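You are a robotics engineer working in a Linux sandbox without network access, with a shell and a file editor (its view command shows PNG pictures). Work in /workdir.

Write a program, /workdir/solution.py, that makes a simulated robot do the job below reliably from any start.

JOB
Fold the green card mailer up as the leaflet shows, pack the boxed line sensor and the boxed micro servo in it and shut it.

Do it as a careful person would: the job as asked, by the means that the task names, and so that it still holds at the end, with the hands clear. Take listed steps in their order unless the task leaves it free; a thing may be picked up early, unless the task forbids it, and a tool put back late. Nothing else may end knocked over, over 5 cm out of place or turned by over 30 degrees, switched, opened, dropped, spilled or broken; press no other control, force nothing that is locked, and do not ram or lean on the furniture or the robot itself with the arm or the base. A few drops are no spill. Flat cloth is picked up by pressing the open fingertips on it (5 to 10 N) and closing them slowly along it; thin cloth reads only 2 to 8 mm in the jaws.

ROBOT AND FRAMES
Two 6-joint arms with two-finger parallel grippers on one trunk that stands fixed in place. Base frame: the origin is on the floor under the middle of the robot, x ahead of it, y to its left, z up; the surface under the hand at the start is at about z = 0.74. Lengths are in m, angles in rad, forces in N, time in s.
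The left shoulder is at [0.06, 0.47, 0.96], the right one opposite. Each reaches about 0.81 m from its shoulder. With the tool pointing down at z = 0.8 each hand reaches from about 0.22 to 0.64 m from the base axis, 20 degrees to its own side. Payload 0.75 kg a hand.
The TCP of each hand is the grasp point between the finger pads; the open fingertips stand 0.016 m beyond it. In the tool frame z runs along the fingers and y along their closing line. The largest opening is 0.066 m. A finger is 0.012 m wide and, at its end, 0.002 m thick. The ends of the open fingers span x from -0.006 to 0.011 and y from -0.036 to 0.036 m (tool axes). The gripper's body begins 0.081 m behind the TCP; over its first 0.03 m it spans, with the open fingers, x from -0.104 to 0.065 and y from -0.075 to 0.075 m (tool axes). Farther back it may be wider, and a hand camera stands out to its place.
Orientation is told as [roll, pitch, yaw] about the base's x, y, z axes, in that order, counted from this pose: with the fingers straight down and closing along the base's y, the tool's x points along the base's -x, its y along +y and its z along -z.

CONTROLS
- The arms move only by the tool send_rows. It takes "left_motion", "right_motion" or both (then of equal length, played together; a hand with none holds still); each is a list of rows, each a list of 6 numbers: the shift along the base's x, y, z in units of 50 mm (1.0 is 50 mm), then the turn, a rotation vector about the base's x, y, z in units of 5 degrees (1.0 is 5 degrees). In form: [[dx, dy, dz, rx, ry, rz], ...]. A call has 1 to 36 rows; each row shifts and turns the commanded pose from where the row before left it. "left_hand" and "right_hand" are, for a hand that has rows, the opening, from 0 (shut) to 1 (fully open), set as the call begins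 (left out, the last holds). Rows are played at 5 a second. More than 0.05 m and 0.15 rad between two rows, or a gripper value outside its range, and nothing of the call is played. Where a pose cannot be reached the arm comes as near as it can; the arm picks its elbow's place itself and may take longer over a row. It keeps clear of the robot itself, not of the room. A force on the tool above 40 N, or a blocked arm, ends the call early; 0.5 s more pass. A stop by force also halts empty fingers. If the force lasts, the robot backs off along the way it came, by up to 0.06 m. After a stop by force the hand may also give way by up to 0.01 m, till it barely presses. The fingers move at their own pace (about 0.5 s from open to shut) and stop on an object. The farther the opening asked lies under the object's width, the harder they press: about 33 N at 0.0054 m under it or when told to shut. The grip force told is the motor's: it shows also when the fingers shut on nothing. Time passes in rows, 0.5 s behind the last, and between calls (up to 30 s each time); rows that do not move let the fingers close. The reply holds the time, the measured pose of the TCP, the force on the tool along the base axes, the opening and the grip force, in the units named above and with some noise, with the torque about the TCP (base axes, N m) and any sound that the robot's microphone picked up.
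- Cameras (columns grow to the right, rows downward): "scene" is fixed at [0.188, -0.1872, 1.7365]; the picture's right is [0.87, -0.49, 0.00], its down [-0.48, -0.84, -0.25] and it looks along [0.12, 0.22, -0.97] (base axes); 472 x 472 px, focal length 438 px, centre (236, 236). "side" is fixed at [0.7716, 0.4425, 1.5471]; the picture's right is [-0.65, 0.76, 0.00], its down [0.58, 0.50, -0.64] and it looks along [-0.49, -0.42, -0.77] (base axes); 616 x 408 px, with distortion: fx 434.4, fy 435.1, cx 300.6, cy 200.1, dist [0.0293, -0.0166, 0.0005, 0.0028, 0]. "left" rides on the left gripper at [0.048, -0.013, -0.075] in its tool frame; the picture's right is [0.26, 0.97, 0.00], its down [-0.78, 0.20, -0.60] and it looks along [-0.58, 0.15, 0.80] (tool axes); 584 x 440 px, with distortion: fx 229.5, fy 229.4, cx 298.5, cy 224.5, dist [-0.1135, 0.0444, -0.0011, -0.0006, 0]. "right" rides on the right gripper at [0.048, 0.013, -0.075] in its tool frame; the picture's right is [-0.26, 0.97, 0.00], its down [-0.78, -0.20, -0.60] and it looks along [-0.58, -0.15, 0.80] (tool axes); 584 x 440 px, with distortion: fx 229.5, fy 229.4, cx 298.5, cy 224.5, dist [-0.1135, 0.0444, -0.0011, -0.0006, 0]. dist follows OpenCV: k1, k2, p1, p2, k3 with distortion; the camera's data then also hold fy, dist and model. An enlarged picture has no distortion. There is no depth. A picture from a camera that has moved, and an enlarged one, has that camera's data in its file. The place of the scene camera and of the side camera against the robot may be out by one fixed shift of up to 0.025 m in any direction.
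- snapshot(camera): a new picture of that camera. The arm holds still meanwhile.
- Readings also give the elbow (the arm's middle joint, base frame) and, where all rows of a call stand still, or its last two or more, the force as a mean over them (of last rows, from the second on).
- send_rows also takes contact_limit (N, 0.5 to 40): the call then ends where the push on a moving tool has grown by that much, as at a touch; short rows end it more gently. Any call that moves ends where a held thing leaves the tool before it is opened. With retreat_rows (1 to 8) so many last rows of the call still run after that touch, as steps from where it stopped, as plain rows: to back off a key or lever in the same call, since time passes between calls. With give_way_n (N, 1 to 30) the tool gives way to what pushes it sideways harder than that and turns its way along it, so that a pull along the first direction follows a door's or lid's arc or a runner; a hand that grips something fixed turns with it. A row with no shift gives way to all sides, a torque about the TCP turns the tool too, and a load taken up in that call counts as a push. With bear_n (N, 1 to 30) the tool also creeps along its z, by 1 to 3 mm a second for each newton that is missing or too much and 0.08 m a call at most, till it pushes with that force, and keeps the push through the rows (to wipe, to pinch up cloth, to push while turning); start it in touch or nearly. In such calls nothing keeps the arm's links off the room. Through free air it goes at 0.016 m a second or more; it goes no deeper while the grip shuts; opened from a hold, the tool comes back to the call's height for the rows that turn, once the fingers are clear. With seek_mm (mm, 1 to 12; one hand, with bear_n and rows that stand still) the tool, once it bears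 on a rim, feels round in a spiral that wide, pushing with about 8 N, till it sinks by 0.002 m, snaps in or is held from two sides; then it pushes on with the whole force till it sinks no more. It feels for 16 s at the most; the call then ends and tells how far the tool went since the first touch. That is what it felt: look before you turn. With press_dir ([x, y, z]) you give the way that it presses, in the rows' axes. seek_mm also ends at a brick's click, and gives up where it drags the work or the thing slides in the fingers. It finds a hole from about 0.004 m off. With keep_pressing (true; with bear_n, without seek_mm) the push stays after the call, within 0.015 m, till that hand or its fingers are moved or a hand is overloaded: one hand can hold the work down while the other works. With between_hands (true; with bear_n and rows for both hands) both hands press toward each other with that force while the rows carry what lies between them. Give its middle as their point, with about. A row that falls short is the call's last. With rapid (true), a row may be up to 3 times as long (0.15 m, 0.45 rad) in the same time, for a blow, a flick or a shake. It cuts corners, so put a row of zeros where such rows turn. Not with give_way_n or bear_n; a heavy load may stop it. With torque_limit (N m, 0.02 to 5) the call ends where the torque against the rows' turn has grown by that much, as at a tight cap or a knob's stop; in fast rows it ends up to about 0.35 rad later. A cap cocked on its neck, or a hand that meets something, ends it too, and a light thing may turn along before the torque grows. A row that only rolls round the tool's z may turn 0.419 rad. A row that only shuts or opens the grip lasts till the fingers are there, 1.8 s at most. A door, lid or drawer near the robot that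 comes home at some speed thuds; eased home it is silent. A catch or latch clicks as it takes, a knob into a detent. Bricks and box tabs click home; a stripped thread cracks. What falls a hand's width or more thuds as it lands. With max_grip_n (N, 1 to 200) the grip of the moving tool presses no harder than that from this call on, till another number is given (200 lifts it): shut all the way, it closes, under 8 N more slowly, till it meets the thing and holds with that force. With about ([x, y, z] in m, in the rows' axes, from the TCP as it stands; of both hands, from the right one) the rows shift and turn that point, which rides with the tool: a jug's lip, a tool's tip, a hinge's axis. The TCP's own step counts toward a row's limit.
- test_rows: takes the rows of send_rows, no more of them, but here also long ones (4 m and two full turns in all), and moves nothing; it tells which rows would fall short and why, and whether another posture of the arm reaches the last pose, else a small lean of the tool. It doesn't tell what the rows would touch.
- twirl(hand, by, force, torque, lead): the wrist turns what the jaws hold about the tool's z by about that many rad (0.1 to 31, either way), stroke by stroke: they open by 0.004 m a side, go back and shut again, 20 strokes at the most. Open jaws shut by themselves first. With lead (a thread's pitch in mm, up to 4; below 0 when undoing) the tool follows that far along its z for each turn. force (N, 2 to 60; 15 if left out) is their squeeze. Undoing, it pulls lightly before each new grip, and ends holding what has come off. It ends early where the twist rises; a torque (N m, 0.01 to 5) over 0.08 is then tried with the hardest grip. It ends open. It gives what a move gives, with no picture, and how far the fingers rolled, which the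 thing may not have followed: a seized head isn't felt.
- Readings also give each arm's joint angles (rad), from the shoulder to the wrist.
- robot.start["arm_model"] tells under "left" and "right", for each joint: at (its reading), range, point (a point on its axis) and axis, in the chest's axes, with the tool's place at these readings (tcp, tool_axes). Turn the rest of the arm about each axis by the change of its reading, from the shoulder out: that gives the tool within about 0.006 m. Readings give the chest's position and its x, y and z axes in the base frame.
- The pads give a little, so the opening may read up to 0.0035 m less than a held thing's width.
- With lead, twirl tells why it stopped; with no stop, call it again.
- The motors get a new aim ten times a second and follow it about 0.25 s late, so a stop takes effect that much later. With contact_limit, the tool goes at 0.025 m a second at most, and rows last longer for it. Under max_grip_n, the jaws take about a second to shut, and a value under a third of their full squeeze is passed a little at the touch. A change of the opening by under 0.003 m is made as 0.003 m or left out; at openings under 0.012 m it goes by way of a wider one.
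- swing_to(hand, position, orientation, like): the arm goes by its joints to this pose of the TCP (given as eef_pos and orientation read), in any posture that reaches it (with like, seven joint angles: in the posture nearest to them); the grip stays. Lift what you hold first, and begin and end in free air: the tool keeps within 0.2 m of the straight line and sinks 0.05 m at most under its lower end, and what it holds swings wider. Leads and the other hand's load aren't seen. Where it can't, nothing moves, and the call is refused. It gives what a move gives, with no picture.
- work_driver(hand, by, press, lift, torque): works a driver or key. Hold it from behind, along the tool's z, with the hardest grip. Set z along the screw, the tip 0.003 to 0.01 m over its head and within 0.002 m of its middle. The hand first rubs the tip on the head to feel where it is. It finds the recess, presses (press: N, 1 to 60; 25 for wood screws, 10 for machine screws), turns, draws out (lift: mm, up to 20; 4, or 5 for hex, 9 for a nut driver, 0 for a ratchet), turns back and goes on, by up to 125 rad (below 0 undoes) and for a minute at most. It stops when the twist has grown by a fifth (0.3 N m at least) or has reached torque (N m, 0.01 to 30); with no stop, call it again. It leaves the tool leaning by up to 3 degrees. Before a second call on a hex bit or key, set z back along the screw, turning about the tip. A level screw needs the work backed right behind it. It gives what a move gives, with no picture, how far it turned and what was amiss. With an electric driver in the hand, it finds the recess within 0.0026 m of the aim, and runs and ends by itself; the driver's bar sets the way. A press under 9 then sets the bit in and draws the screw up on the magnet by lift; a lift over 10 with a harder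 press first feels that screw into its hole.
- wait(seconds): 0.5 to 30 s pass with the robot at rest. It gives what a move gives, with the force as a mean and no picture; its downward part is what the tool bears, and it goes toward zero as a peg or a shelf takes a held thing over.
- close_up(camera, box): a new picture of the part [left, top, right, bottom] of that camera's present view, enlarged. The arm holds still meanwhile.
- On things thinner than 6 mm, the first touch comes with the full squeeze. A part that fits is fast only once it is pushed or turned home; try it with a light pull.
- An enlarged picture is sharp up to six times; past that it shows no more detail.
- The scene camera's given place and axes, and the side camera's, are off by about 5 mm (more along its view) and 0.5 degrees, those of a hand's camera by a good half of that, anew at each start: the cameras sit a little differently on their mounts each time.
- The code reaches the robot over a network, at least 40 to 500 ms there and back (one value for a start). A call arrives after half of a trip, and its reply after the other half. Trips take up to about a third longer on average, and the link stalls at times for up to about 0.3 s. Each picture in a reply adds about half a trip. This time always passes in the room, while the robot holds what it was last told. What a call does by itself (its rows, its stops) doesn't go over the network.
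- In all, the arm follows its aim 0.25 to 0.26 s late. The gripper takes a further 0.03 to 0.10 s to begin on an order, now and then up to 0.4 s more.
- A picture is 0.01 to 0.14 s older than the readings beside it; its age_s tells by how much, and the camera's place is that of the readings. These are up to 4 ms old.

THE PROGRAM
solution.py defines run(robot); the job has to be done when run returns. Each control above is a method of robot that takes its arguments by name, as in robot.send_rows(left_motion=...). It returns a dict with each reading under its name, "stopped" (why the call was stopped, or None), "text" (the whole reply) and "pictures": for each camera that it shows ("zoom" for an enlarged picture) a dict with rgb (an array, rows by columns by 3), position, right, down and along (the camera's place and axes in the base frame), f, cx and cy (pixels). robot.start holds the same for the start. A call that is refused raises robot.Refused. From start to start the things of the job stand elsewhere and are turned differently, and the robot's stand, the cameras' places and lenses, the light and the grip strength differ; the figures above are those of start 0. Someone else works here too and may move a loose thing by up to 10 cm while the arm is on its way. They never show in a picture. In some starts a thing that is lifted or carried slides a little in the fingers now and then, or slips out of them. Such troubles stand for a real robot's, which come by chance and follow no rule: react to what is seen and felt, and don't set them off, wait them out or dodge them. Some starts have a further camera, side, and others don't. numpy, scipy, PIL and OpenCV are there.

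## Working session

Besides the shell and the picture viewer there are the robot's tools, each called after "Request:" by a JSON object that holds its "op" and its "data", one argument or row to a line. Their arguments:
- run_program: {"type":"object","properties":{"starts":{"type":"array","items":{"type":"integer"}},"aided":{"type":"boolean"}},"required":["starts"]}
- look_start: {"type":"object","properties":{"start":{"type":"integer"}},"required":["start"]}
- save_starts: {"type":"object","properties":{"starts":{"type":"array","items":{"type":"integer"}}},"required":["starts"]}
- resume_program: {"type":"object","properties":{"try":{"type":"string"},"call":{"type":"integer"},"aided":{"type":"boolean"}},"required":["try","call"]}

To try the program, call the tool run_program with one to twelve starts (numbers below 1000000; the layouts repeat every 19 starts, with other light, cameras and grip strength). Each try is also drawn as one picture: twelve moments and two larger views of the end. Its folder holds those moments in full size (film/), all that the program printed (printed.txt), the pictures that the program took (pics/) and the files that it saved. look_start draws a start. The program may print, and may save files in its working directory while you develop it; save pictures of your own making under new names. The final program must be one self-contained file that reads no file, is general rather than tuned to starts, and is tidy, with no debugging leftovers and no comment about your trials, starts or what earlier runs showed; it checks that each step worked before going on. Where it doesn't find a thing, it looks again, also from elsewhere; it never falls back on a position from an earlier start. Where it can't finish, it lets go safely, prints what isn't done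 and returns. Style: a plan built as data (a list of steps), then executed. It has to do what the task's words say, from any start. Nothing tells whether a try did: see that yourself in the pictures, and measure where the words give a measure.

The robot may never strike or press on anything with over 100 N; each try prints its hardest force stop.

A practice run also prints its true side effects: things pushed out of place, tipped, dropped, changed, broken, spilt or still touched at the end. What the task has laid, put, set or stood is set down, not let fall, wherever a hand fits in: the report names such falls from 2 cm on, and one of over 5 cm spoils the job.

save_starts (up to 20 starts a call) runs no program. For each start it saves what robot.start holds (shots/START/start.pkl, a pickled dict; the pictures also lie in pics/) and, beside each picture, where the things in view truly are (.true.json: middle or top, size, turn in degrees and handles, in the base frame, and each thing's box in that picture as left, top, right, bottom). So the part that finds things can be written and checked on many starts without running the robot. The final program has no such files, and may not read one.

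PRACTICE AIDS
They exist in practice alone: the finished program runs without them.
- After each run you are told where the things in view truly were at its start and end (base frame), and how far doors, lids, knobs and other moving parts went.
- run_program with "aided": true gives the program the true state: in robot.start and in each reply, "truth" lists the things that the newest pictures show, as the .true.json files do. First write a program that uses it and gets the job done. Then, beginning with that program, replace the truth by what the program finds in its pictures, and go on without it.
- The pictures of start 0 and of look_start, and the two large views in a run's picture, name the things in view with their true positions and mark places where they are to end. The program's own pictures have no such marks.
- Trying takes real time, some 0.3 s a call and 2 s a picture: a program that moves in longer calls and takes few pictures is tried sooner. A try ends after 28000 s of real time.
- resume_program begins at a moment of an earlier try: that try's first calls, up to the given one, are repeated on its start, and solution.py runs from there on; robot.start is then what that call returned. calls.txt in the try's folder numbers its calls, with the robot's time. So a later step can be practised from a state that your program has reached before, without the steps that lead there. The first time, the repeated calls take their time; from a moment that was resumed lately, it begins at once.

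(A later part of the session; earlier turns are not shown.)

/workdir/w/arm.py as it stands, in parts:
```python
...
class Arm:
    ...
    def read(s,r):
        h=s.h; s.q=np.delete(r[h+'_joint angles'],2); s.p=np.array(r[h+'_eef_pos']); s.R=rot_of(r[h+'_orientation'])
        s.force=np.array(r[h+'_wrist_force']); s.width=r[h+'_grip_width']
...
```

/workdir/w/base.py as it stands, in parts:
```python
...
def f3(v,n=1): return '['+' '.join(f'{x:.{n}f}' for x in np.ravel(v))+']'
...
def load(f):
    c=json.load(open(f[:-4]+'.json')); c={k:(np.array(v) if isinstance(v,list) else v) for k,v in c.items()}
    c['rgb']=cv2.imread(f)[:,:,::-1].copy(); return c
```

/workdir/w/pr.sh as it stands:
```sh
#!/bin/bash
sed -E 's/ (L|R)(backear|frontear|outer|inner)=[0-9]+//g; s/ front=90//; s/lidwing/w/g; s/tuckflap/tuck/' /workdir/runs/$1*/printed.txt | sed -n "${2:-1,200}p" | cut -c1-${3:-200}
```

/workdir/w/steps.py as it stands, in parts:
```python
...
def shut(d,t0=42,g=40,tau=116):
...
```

```bash
cd /workdir; w/pr.sh 043 '13,44' 170
```

```text
0.0428
set r[2.8 -34.1 8.4]e[-2 -1 0]F[-2 -3 2] M[377 18 741]-91/0 Ltop=84 Rtop=84 back=86
w30 l[66.9 115.3 112.8]e[-0 -2 1]F[4 -2 -1] M[377 17 741]-91/0 Lw=34 Ltop=84 back=87
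w130 l[61.2 52.4 111.8]e[2 1 -0]F[-5 4 0] M[377 17 741]-91/0 Lw=135 Ltop=84 back=87 lid=-2
sq l[59.5 50.8 111.9]e[1 -0 -0]F[-1 2 2] M[377 17 741]-91/0 Lw=142 Ltop=84 back=86 lid=-3
sq l[57.7 50.1 112.0]e[3 1 -0]F[5 -2 -2] M[377 17 741]-91/0 Lw=149 Ltop=84 back=84 lid=-1
held M[376 17 741]-91/0 Lw=149 Ltop=84 Rtop=84 back=84
ret l[48.7 123.5 122.0]e[4 -0 0]F[4 -3 -2] M[376 17 741]-91/0 Lw=89 Ltop=84 Rtop=84 back=84 lid=-1
away l[-7.8 190.2 133.1]e[2 0 3]F[3 -2 -2] r[-48.3 -59.0 109.0]e[2 1 -1]F[1 3 -1] M[375 15 741]-91/0 Lw=89 Ltop=84 Rtop=84 back=84
w30 r[57.7 -112.3 109.4]e[-9 6 -3]F[5 0 -4] M[374 16 741]-91/0 Ltop=84 Rw=36 Rtop=84 back=91 lid=6
w130 r[61.5 -53.3 109.7]e[3 -2 -2]F[-4 -4 1] M[374 16 741]-91/0 Ltop=84 Rw=141 Rtop=84 back=91 lid=-2
sq r[58.6 -51.6 109.8]e[-0 -1 -2]F[-3 -4 2] M[374 16 741]-91/0 Ltop=84 Rw=150 Rtop=84 back=91 lid=-4
sq r[54.4 -49.5 108.0]e[-1 -1 -4]F[3 3 -3] M[374 16 741]-91/0 Ltop=84 Rw=155 Rtop=84 back=90 lid=-4
held M[374 16 741]-91/0 Ltop=84 Rw=153 Rtop=84 back=90 lid=-4
ret r[45.7 -122.8 122.0]e[1 1 -0]F[4 2 -2] M[374 16 741]-91/0 Lw=89 Ltop=84 Rw=90 Rtop=84 back=90 lid=-1
away l[-49.8 56.5 109.1]e[0 -3 -1]F[2 -4 -2] r[-7.6 -187.9 129.0]e[2 2 -1]F[2 1 -3] M[374 17 741]-91/0 Lw=89 Ltop=84 Rw=90 Rtop=84 back=90 lid=-1
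touch r[1.5 -91.0 58.7]e[1 0 -1]F[-3 -5 19] M[374 17 741]-91/0 Lw=89 Ltop=84 Rw=90 Rtop=90 back=90 lid=-1
t35 l[65.4 -3.3 173.5]e[-2 -3 -0]F[-2 2 3] M[378 19 743]-93/1 Lw=89 Ltop=84 Rw=90 Rtop=91 back=89 lid=-4 tuck=32
slip stopped in row 10 (left hand):
t85 l[62.1 -1.1 166.1]e[0 -1 0]F[-3 4 2] M[379 19 741]-94/0 Lw=89 Ltop=84 Rw=90 Rtop=92 back=87 lid=1 tuck=80
slip stopped in row 3 (left hand): 
out l[39.9 -1.0 222.7]e[3 -1 -0]F[2 -2 -2] M[380 20 741]-94/0 Lw=89 Ltop=84 Rw=90 Rtop=93 back=87 lid=-1 tuck=40
t105 l[51.1 -0.9 163.4]e[2 -1 7]F[0 1 7] M[380 20 741]-94/0 Lw=89 Ltop=84 Rw=90 Rtop=93 back=87 lid=7 tuck=95
t116 l[37.4 -0.9 154.2]e[3 -1 8]F[4 -1 5] M[380 20 741]-94/0 Lw=89 Ltop=84 Rw=90 Rtop=93 back=87 lid=10 tuck=110
phi70 l[14.2 -2.7 138.9]e[-1 -3 6]F[4 -3 4] M[380 20 741]-94/0 Lw=89 Ltop=84 Rw=90 Rtop=93 back=89 lid=16 tuck=113
slip stopped in row 3 (left hand): 
phi55 l[1.0 -3.1 123.9]e[1 -3 5]F[2 -4 5] M[380 20 741]-94/0 Lw=89 Ltop=84 Rw=90 Rtop=93 back=90 lid=28 tuck=119
phi40 l[-9.2 -2.3 105.9]e[4 -2 5]F[-0 -3 4] M[380 20 741]-94/0 Lw=89 Ltop=84 Rw=90 Rtop=93 back=90 lid=42 tuck=124
phi30 l[-12.9 -1.4 93.1]e[6 -1 5]F[-1 -2 4] M[380 20 741]-94/0 Lw=89 Ltop=84 Rw=90 Rtop=93 back=90 lid=50 tuck=128
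phi20 l[-16.1 -1.1 81.0]e[6 -1 6]F[-2 -1 5] M[380 20 741]-94/0 Lw=89 Ltop=84 Rw=90 Rtop=93 back=90 lid=60 tuck=129
let l[-29.0 1.8 86.5]e[7 2 3]F[1 0 1] M[380 20 741]-94/0 Lw=89 Ltop=84 Rw=90 Rtop=94 back=91 lid=64 tuck=105
press l[-41.4 3.0 60.3]e[5 3 -3]F[2 -2 3] M[380 21 741]-94/0 Lw=89 Ltop=84 Rw=90 Rtop=94 front=89 lid=91 tuck=89
```

View /workdir/runs/043_start7/film.png

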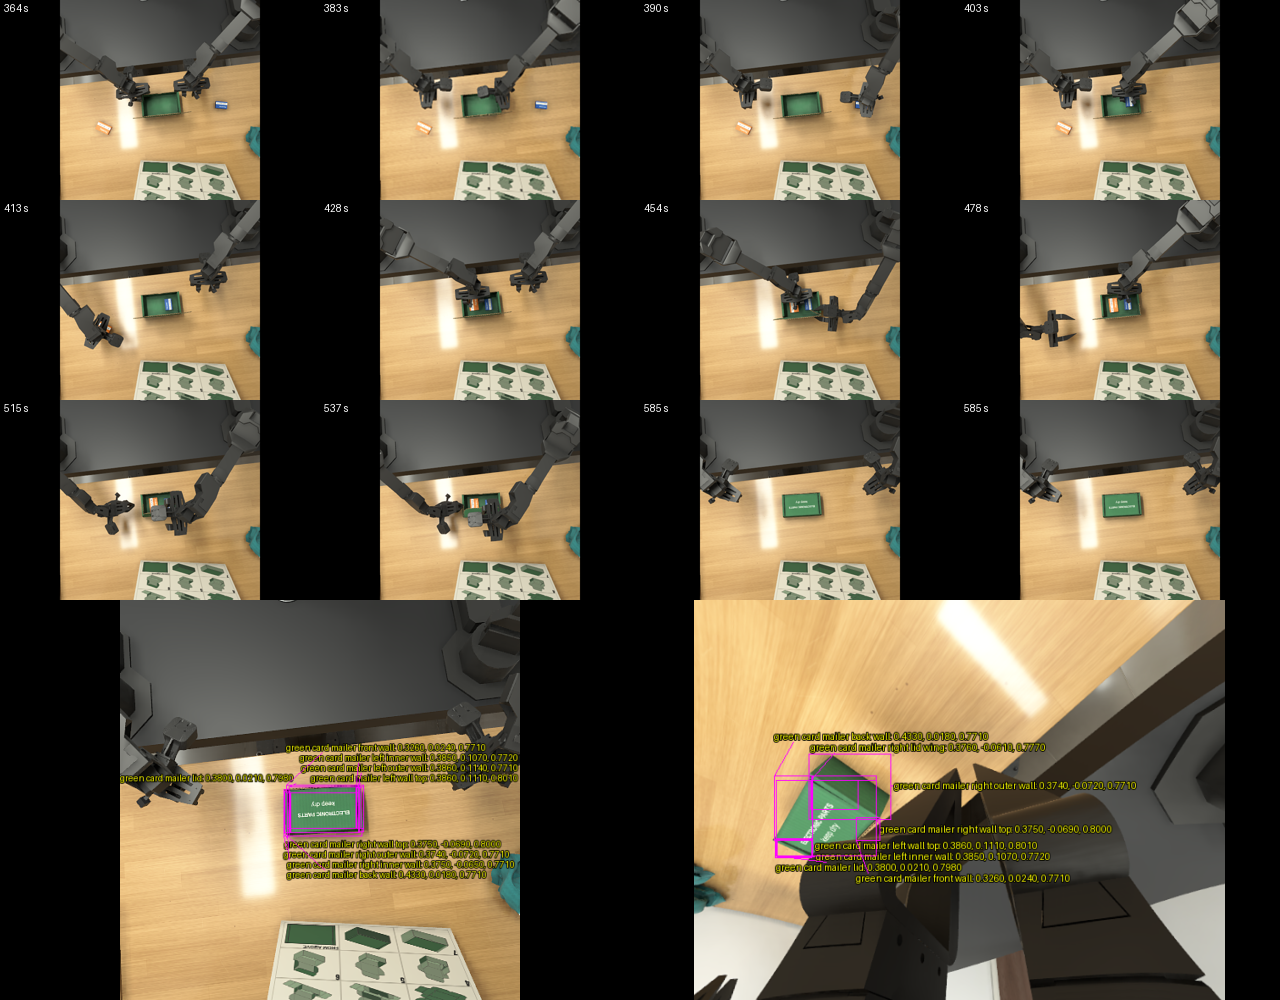

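```bash
cd /workdir; cp w/steps.py w/steps043.py; cat w/vis.py w/cal.py
```

```text
def sample(img,uv):
    uv=np.asarray(uv,np.float32)-0.5
    return cv2.remap(img,uv[...,0],uv[...,1],cv2.INTER_LINEAR,borderMode=cv2.BORDER_CONSTANT,borderValue=(np.nan,)*3)
def is_green(c):
    return (c[...,1]>1.12*c[...,0]+2)&(c[...,1]>1.04*c[...,2])
def moved(cam,d,about):
    """The camera turned by d[3:] about a point and shifted by d[:3]."""
    Q=rv(d[3:]); c=dict(cam); c['position']=about+Q@(cam['position']-about)+d[:3]
    for k in('right','down','along'): c[k]=Q@cam[k]
    return c
def in_view(cam,P):
    d=P-cam['position']; z=d@cam['along']
    return (z>0.02)&(np.hypot(d@cam['right'],d@cam['down'])<1.9*z)
def find_edges(cam,img,P,T,O,N,reach):
    """For rim points (mid-plane), find the card's outline against the bench along the picture normal."""
    uv=project(cam,P); t=project(cam,P+1e-4*T)-uv; n=np.column_stack([t[:,1],-t[:,0]]); n/=np.linalg.norm(n,axis=1)[:,None]
    n*=np.sign(((project(cam,P+1e-4*O)-uv)*n).sum(1))[:,None]
    w=((project(cam,P+CARD/2*N)-uv)*n).sum(1)
    Q=P+np.sign(w)[:,None]*CARD/2*N; uv=project(cam,Q)
    facing=((cam['position']-P)*O).sum(1)>0
    gap=np.where(facing,np.round(2*np.abs(w)),0).astype(int).clip(0,20)+3
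    m=24; s=np.arange(-reach-m,reach+5); c=sample(img,uv[:,None]+s[None,:,None]*n[:,None])
    red=c[...,0]; k=np.arange(m,m+2*reach+1); i=np.arange(len(P))[:,None]
    step=(red[:,k+1]-red[:,k-1])/(red[:,k+1]+red[:,k-1]+40)
    green=is_green(c); out=c[:,k+3]
    ok=green[i,k[None]-gap[:,None]]&~green[:,k+3]&(out[...,0]>70)&(out[...,0]>out[...,1]*0.93)
    grad=np.nan_to_num(red[:,2:]-red[:,:-2])
    score=np.where(ok&(step>0.05),grad[:,k-1],0)*(1-0.5*np.abs(k-m-reach)/reach)
    j=score.argmax(1); i=i[:,0]; good=score[i,j]>0; j=j+m-1
    a,b,c_=grad[i,j-1],grad[i,j],grad[i,j+1]
    sub=np.clip(0.5*(a-c_)/np.minimum(a-2*b+c_,-1e-3),-1,1)
    return Q[good],n[good],((uv*n).sum(1)+s[j+1]+sub)[good]
def rim_points(pose,fold,panels):
    names,P,T,O,free=RIM; put=place_panels(pose,fold); out=[]
    for n in panels:
        k=(names==n)&free; R,t=put[n]
        out.append((P[k]@R.T+t,T[k]@R.T,O[k]@R.T,np.tile(R[:,2],(k.sum(),1))))
    return [np.vstack(x) for x in zip(*out)]
def solve(res,x,prior,soft,rounds=4):
    """Robust Gauss-Newton: res(x) in pixels, prior = sigma of x about zero."""
    for _ in range(rounds):
        r=res(x); J=np.column_stack([(res(x+d)-r)/d.sum() for d in np.diag(np.minimum(prior*1e-3,1e-4))])
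        w=1/(1+(r/soft)**2); H=(J.T*w)@J/9+np.diag(prior**-2.)
        x=x-np.linalg.solve(H,(J.T*w)@r/9+x/prior**2)
    return x,res(x),np.linalg.inv(H)
def fit_camera(cam,pose,fold,panels,about,prior,reaches=(24,14,8,4,3)):
    img=cv2.GaussianBlur(cam['rgb'].astype(np.float32),(0,0),0.6); pts=rim_points(pose,fold,panels); x=np.zeros(6)
    for reach in reaches:
        c=moved(cam,x,about); k=in_view(c,pts[0])
        if k.sum()<12: return None
        Q,n,d=find_edges(c,img,*[p[k] for p in pts],reach)
        if len(d)<12: return None
        x,r,C=solve(lambda x:(project(moved(cam,x,about),Q)*n).sum(1)-d,x,prior,reach/6)
    return x,r,C,Q
TABLE=0.74
def bench_map(cam,values,x0,y0,nx,ny,cell):
    """Resample per-pixel values onto a grid on the bench (rows along x, columns along y)."""
    X,Y=np.meshgrid(x0+cell*np.arange(nx),y0+cell*np.arange(ny),indexing='ij')
    P=np.column_stack([X.ravel(),Y.ravel(),np.full(X.size,TABLE+CARD/2)]); k=in_view(cam,P); uv=np.full((len(P),2),-9.)
    uv[k]=project(cam,P[k]); return np.nan_to_num(sample(values,uv.reshape(nx,ny,2)))
def is_bench(c): return (c[...,0]>70)&(c[...,0]>0.97*c[...,1])
def match_blank(cam,centre,span,yaws,cell=0.003):
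    """Best flat-blank pose (x, y, yaw) for the green in a picture, and the share of the blank that agrees."""
    img=cv2.GaussianBlur(cam['rgb'].astype(np.float32),(0,0),0.8); r=int(0.31/cell); n=int(span/cell)
    vote=bench_map(cam,is_green(img).astype(np.float32)-is_bench(img),centre[0]-(r+n)*cell,centre[1]-(r+n)*cell,2*(r+n)+1,2*(r+n)+1,cell)
    best=(-1,None)
    for yaw in yaws:
        m=np.zeros((2*r+1,2*r+1),np.uint8)
        for _,_,_,poly in PANELS.values(): cv2.fillPoly(m,[np.round((poly@rz(yaw).T)[:,1::-1]/cell+r).astype(np.int32)],1)
        t=2.0*m-cv2.dilate(m,np.ones((13,13),np.uint8)); s=cv2.matchTemplate(vote,t.astype(np.float32),cv2.TM_CCORR)/np.abs(t).sum()
        i,j=np.unravel_index(s.argmax(),s.shape)
        if s[i,j]>best[0]: best=(s[i,j],np.array([centre[0]+(i-n)*cell,centre[1]+(j-n)*cell,yaw]))
    return best[1],best[0]
def axes(cam): return np.column_stack([cam['right'],cam['down'],cam['along']])
def with_pose(cam,p,A): return dict(cam,position=p,right=A[:,0],down=A[:,1],along=A[:,2])
def hand_camera(cam,h,q,cal):
    """Where a hand's camera truly is; cal = joint offsets, mount shift, mount turn."""
    (p0,Ra),(p1,Rb)=fk(h,q)[:2],fk(h,q+cal[:6])[:2]
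    return with_pose(cam,p1+Rb@(Ra.T@(cam['position']-p0)+cal[6:9]),Rb@rv(cal[9:12])@Ra.T@axes(cam))
def in_box(cam,pose):
    Q=rz(-pose[2]); return with_pose(cam,Q@(cam['position']-[pose[0],pose[1],TABLE+CARD/2]),Q@axes(cam))
FLAT=(0,0,0,0)
def sight_blank(cam,pose,coarse):
    """Measure a camera's pose against the flat blank. -> (camera in the blank's frame, pivot, whitening matrix)"""
    if coarse:
        pose,share=match_blank(cam,pose,0.06,pose[2]+np.radians(np.arange(-10,11,2)))
        if share<0.08: return None
    c=in_box(cam,pose); about=c['position']-c['along']*c['position'][2]/min(c['along'][2],-0.7)
    prior=np.array([.02]*3+[.08]*3) if coarse else np.array([.008]*3+[.03]*3)
    fit=fit_camera(c,FLAT,{},list(PANELS),about,prior,(24,16,10,6,4,3) if coarse else (14,8,4,3))
    if fit is None or len(fit[1])<50 or np.median(np.abs(fit[1]))>0.3: return None
    C=fit[2]*0.05+np.diag([2.5e-4]*3+[1.5e-3]*3)**2
    return moved(c,fit[0],about),about,np.linalg.inv(np.linalg.cholesky(C))
def pose_gap(c,seen,about):
    D=axes(c)@axes(seen).T
    return np.r_[c['position']-about-D@(seen['position']-about),logm(D)]
CAL_PRIOR=np.array([.03,.015,.015,.06,.04,.08]+[.003]*3+[.005]*3)
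def bundle(sights,pose,cal,sigma=(.03,.03,.05)):
    """Joint offsets and camera mounts of both arms, and the blank's pose, from sights of the flat blank."""
    def res(x):
        c={'left':x[3:15],'right':x[15:]}
        return np.concatenate([(x[:3]-pose)/sigma,c['left']/CAL_PRIOR,c['right']/CAL_PRIOR]+
            [W@pose_gap(in_box(hand_camera(cam,h,q,c[h]),x[:3]),seen,about) for h,q,cam,(seen,about,W) in sights])
    x=np.r_[pose,cal['left'],cal['right']]
    for k in range(5):
        r=res(x); J=np.column_stack([(res(x+d)-r)/1e-6 for d in np.eye(27)*1e-6]); w=np.ones(len(r))
        if k>1: w[27:]=np.repeat((1+(r[27:].reshape(-1,6)**2).sum(1)/25)**-0.5,6)
        x=x-np.linalg.lstsq(J*w[:,None],r*w,rcond=None)[0]
    return x[:3],{'left':x[3:15],'right':x[15:]},res(x)[27:],np.linalg.inv(J.T@J)
```

```bash
cd /workdir
cat runs/041_start7/pics/296_zoom.json; echo; cat runs/041_start7/pics/312_zoom.json; echo; python3 - <<'E'
import pickle,json,numpy as np,cv2
exec(open('w/base.py').read()); exec(open('w/kin.py').read()); exec(open('w/model.py').read())
for s in range(19):
    st=pickle.load(open(f'shots/{s}/start.pkl','rb')); tr=json.load(open(f'shots/{s}/pics/000_scene.true.json'))['things']
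    m=[t for t in tr if t['name']=='green card mailer'][0]; o=f"{s:2d} M{m['centre'][:2]} {m['yaw']+90:4.0f} "
    for t in tr:
        if 'boxed' in t['name']: o+=f"{t['name'][-6:]}{t['centre'][:2]} "
    c=st['pictures']['scene']; o+=f"cam{f3(c['position'],2)} f{c['f']:.0f} {c['rgb'].shape[:2]}"
    for k in('scene','left','right'):
        im=cv2.GaussianBlur(st['pictures'][k]['rgb'].astype(np.float32),(0,0),1).reshape(-1,3); R,G,B=im.T
        g=(G>1.12*R+2)&(G>1.15*B)&(G>40); w=(R>G)&(G>B*1.1)&(R>120)
        o+=f" |{f3(np.median(im[g],0),0) if g.sum()>300 else '-'}{f3(np.median(im[w],0),0)}"
    print(o)
print(st['pictures']['left'].keys(), st['pictures']['scene'].keys(), st.keys())
E
```

```text
{"position": [0.513, 0.0079, 1.7587], "right": [0.1232, 0.9924, 0.0], "down": [0.9789, -0.1215, -0.1641], "along": [-0.1628, 0.0202, -0.9865], "f": 4545.4, "cx": 693.2, "cy": 98.3, "age_s": 0.042}
{"position": [0.1279, 0.4441, 1.6011], "right": [-0.8025, -0.5966, 0.0], "down": [-0.5074, 0.6825, -0.526], "along": [0.3138, -0.4222, -0.8505], "f": 2755.3, "cx": 276.5, "cy": 290.2, "age_s": 0.036}
 0 M[0.332, -0.052]    0 sensor[0.369, -0.335]  servo[0.408, 0.312] cam[0.19 -0.19 1.74] f438 (472, 472) |[99 149 117][198 157 108] |[109 163 129][211 170 120] |[112 174 137][247 209 154]
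 1 M[0.312, -0.067]   31 sensor[0.358, -0.329]  servo[0.404, 0.285] cam[-0.05 -0.23 2.01] f648 (472, 472) |[97 144 106][206 164 110] |[94 146 112][198 163 113] |[85 134 103][195 164 117]
 2 M[0.302, 0.018]  -31 sensor[0.352, -0.291]  servo[0.338, 0.313] cam[0.08 0.12 1.70] f415 (472, 472) |[74 120 99][175 147 109] |[85 130 101][184 147 105] |[80 131 108][192 163 124]
 3 M[0.367, 0.047]  -19 sensor[0.418, -0.215]  servo[0.398, 0.407] cam[0.16 -0.16 2.06] f620 (472, 472) |[92 142 106][212 174 122] |[97 149 114][204 167 116] |[83 128 98][184 154 112]
 4 M[0.306, 0.0]  -18 sensor[0.343, -0.345]  servo[0.392, 0.308] cam[0.05 -0.15 1.71] f439 (472, 472) |[86 132 98][182 151 102] |[82 127 97][170 137 95] |[95 145 109][223 180 128]
 5 M[0.344, 0.042]  -29 sensor[0.4, -0.221]  servo[0.437, 0.369] cam[0.11 0.15 1.67] f450 (472, 472) |[80 120 88][187 147 98] |[108 157 116][210 169 116] |[107 151 111][233 184 128]
 6 M[0.309, 0.076]   15 sensor[0.372, -0.299]  servo[0.341, 0.377] cam[0.22 -0.05 1.75] f359 (472, 472) |[87 132 97][182 155 113] |[84 130 98][170 146 103] |[93 148 114][210 177 129]
 7 M[0.355, 0.01]    0 sensor[0.456, -0.285]  servo[0.414, 0.328] cam[0.51 0.01 1.76] f462 (472, 472) |[86 129 91][197 157 104] |[111 161 115][230 182 119] |[109 171 127][241 212 149]
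 8 M[0.338, 0.054]   25 sensor[0.378, -0.289]  servo[0.392, 0.313] cam[0.07 -0.10 1.67] f408 (472, 472) |[79 120 92][171 142 102] |[91 135 101][188 148 101] |[88 126 91][208 161 113]
 9 M[0.362, -0.004]    7 sensor[0.401, -0.296]  servo[0.393, 0.356] cam[0.26 -0.14 1.74] f372 (472, 472) |[97 126 88][224 156 104] |[82 129 96][166 143 98] |[84 128 95][199 162 112]
10 M[0.299, -0.09]   -8 sensor[0.391, -0.301]  servo[0.411, 0.331] cam[0.00 0.09 2.04] f577 (472, 472) |[71 110 82][156 130 91] |[89 144 114][189 159 113] |[76 130 106][179 157 115]
11 M[0.372, -0.067]   11 sensor[0.516, -0.342]  servo[0.484, 0.325] cam[0.17 0.04 2.07] f598 (472, 472) |[70 107 81][167 132 88] |[81 125 94][170 138 93] |[82 125 92][182 154 108]
12 M[0.307, 0.132]   32 sensor[0.408, -0.254]  servo[0.392, 0.397] cam[0.23 0.01 1.73] f407 (472, 472) |[76 116 83][176 149 107] |[88 136 100][180 151 102] |[82 123 89][187 152 107]
13 M[0.298, -0.06]    4 sensor[0.387, -0.323]  servo[0.341, 0.273] cam[0.14 -0.12 1.70] f415 (472, 472) |[79 117 87][176 139 95] |[93 133 96][191 149 97] |[73 110 79][184 150 99]
14 M[0.285, 0.021]   -1 sensor[0.362, -0.32]  servo[0.339, 0.281] cam[0.17 0.06 1.77] f426 (472, 472) |[93 137 107][207 160 112] |[86 127 92][179 143 97] |[87 134 102][201 163 113]
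15 M[0.357, -0.054]  -30 sensor[0.397, -0.279]  servo[0.465, 0.324] cam[0.23 -0.10 1.71] f404 (472, 472) |[79 118 87][192 153 108] |[93 146 113][201 168 119] |[118 180 140][253 217 163]
16 M[0.327, 0.015]  -13 sensor[0.391, -0.329]  servo[0.396, 0.341] cam[0.11 -0.16 1.73] f419 (472, 472) |[85 131 97][196 162 116] |[97 150 109][203 172 115] |[96 151 113][221 190 136]
17 M[0.357, 0.042]  -29 sensor[0.459, -0.289]  servo[0.404, 0.387] cam[0.11 0.06 1.76] f382 (472, 472) |[82 125 92][168 144 105] |[108 162 116][208 176 119] |[89 135 101][204 162 115]
18 M[0.335, -0.023]  -19 sensor[0.439, -0.288]  servo[0.456, 0.344] cam[0.28 0.22 1.72] f484 (472, 472) |[68 109 87][160 131 95] |[79 125 98][174 142 101] |[79 127 102][192 159 118]
dict_keys(['position', 'right', 'down', 'along', 'f', 'cx', 'cy', 'fy', 'dist', 'model', 'age_s', 'rgb']) dict_keys(['position', 'right', 'down', 'along', 'f', 'cx', 'cy', 'age_s', 'rgb']) dict_keys(['stopped', 'text', 'time_s', 'left_eef_pos', 'left_orientation', 'left_wrist_force', 'left_wrist_torque', 'left_grip_width', 'left_gripper_force', 'left_joint angles', 'left_elbow', 'right_eef_pos', 'right_orientation', 'right_wrist_force', 'right_wrist_torque', 'right_grip_width', 'right_gripper_force', 'right_joint angles', 'right_elbow', 'chest position', 'chest axes', 'pictures', 'arm_model'])
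```

```bash
cd /workdir; ls; ls w; wc -l w/*.py
```

```text
pics
runs
shots
solution.py
start0
w
D.pkl
arm.py
base.py
blank.png
cal.py
cal0.pkl
cal7.pkl
dry.py
e1.py
e10.py
e11.py
e12.py
e13.py
e14.py
e15.py
e16.py
e17.py
e18.py
e19.py
e2.py
e20.py
e21.py
e22.py
e23.py
e24.py
e25.py
e26.py
e3.py
e4.py
e5.py
e6.py
e7.py
e8.py
e9.py
kin.py
leaf.png
lg.py
m.png
m1.png
m2.png
mk.sh
model.py
mont.py
p1.py
plan.py
pr.sh
q.py
rect.png
steps.py
steps043.py
t.py
t2.py
t3.py
t4.py
tail.py
vis.py
  165 w/arm.py
   77 w/base.py
   55 w/cal.py
   74 w/dry.py
   14 w/e1.py
   16 w/e10.py
   19 w/e11.py
   18 w/e12.py
    4 w/e13.py
    4 w/e14.py
    3 w/e15.py
    5 w/e16.py
    5 w/e17.py
    4 w/e18.py
    7 w/e19.py
   18 w/e2.py
    3 w/e20.py
    9 w/e21.py
    7 w/e22.py
    7 w/e23.py
    5 w/e24.py
    7 w/e25.py
    5 w/e26.py
   11 w/e3.py
   16 w/e4.py
   25 w/e5.py
   10 w/e6.py
   31 w/e7.py
   21 w/e8.py
   24 w/e9.py
   30 w/kin.py
    8 w/lg.py
   51 w/model.py
   10 w/mont.py
    8 w/p1.py
   52 w/plan.py
    3 w/q.py
  253 w/steps.py
  253 w/steps043.py
   22 w/t.py
   13 w/t2.py
   25 w/t3.py
    7 w/t4.py
    3 w/tail.py
   54 w/vis.py
 1461 total
```

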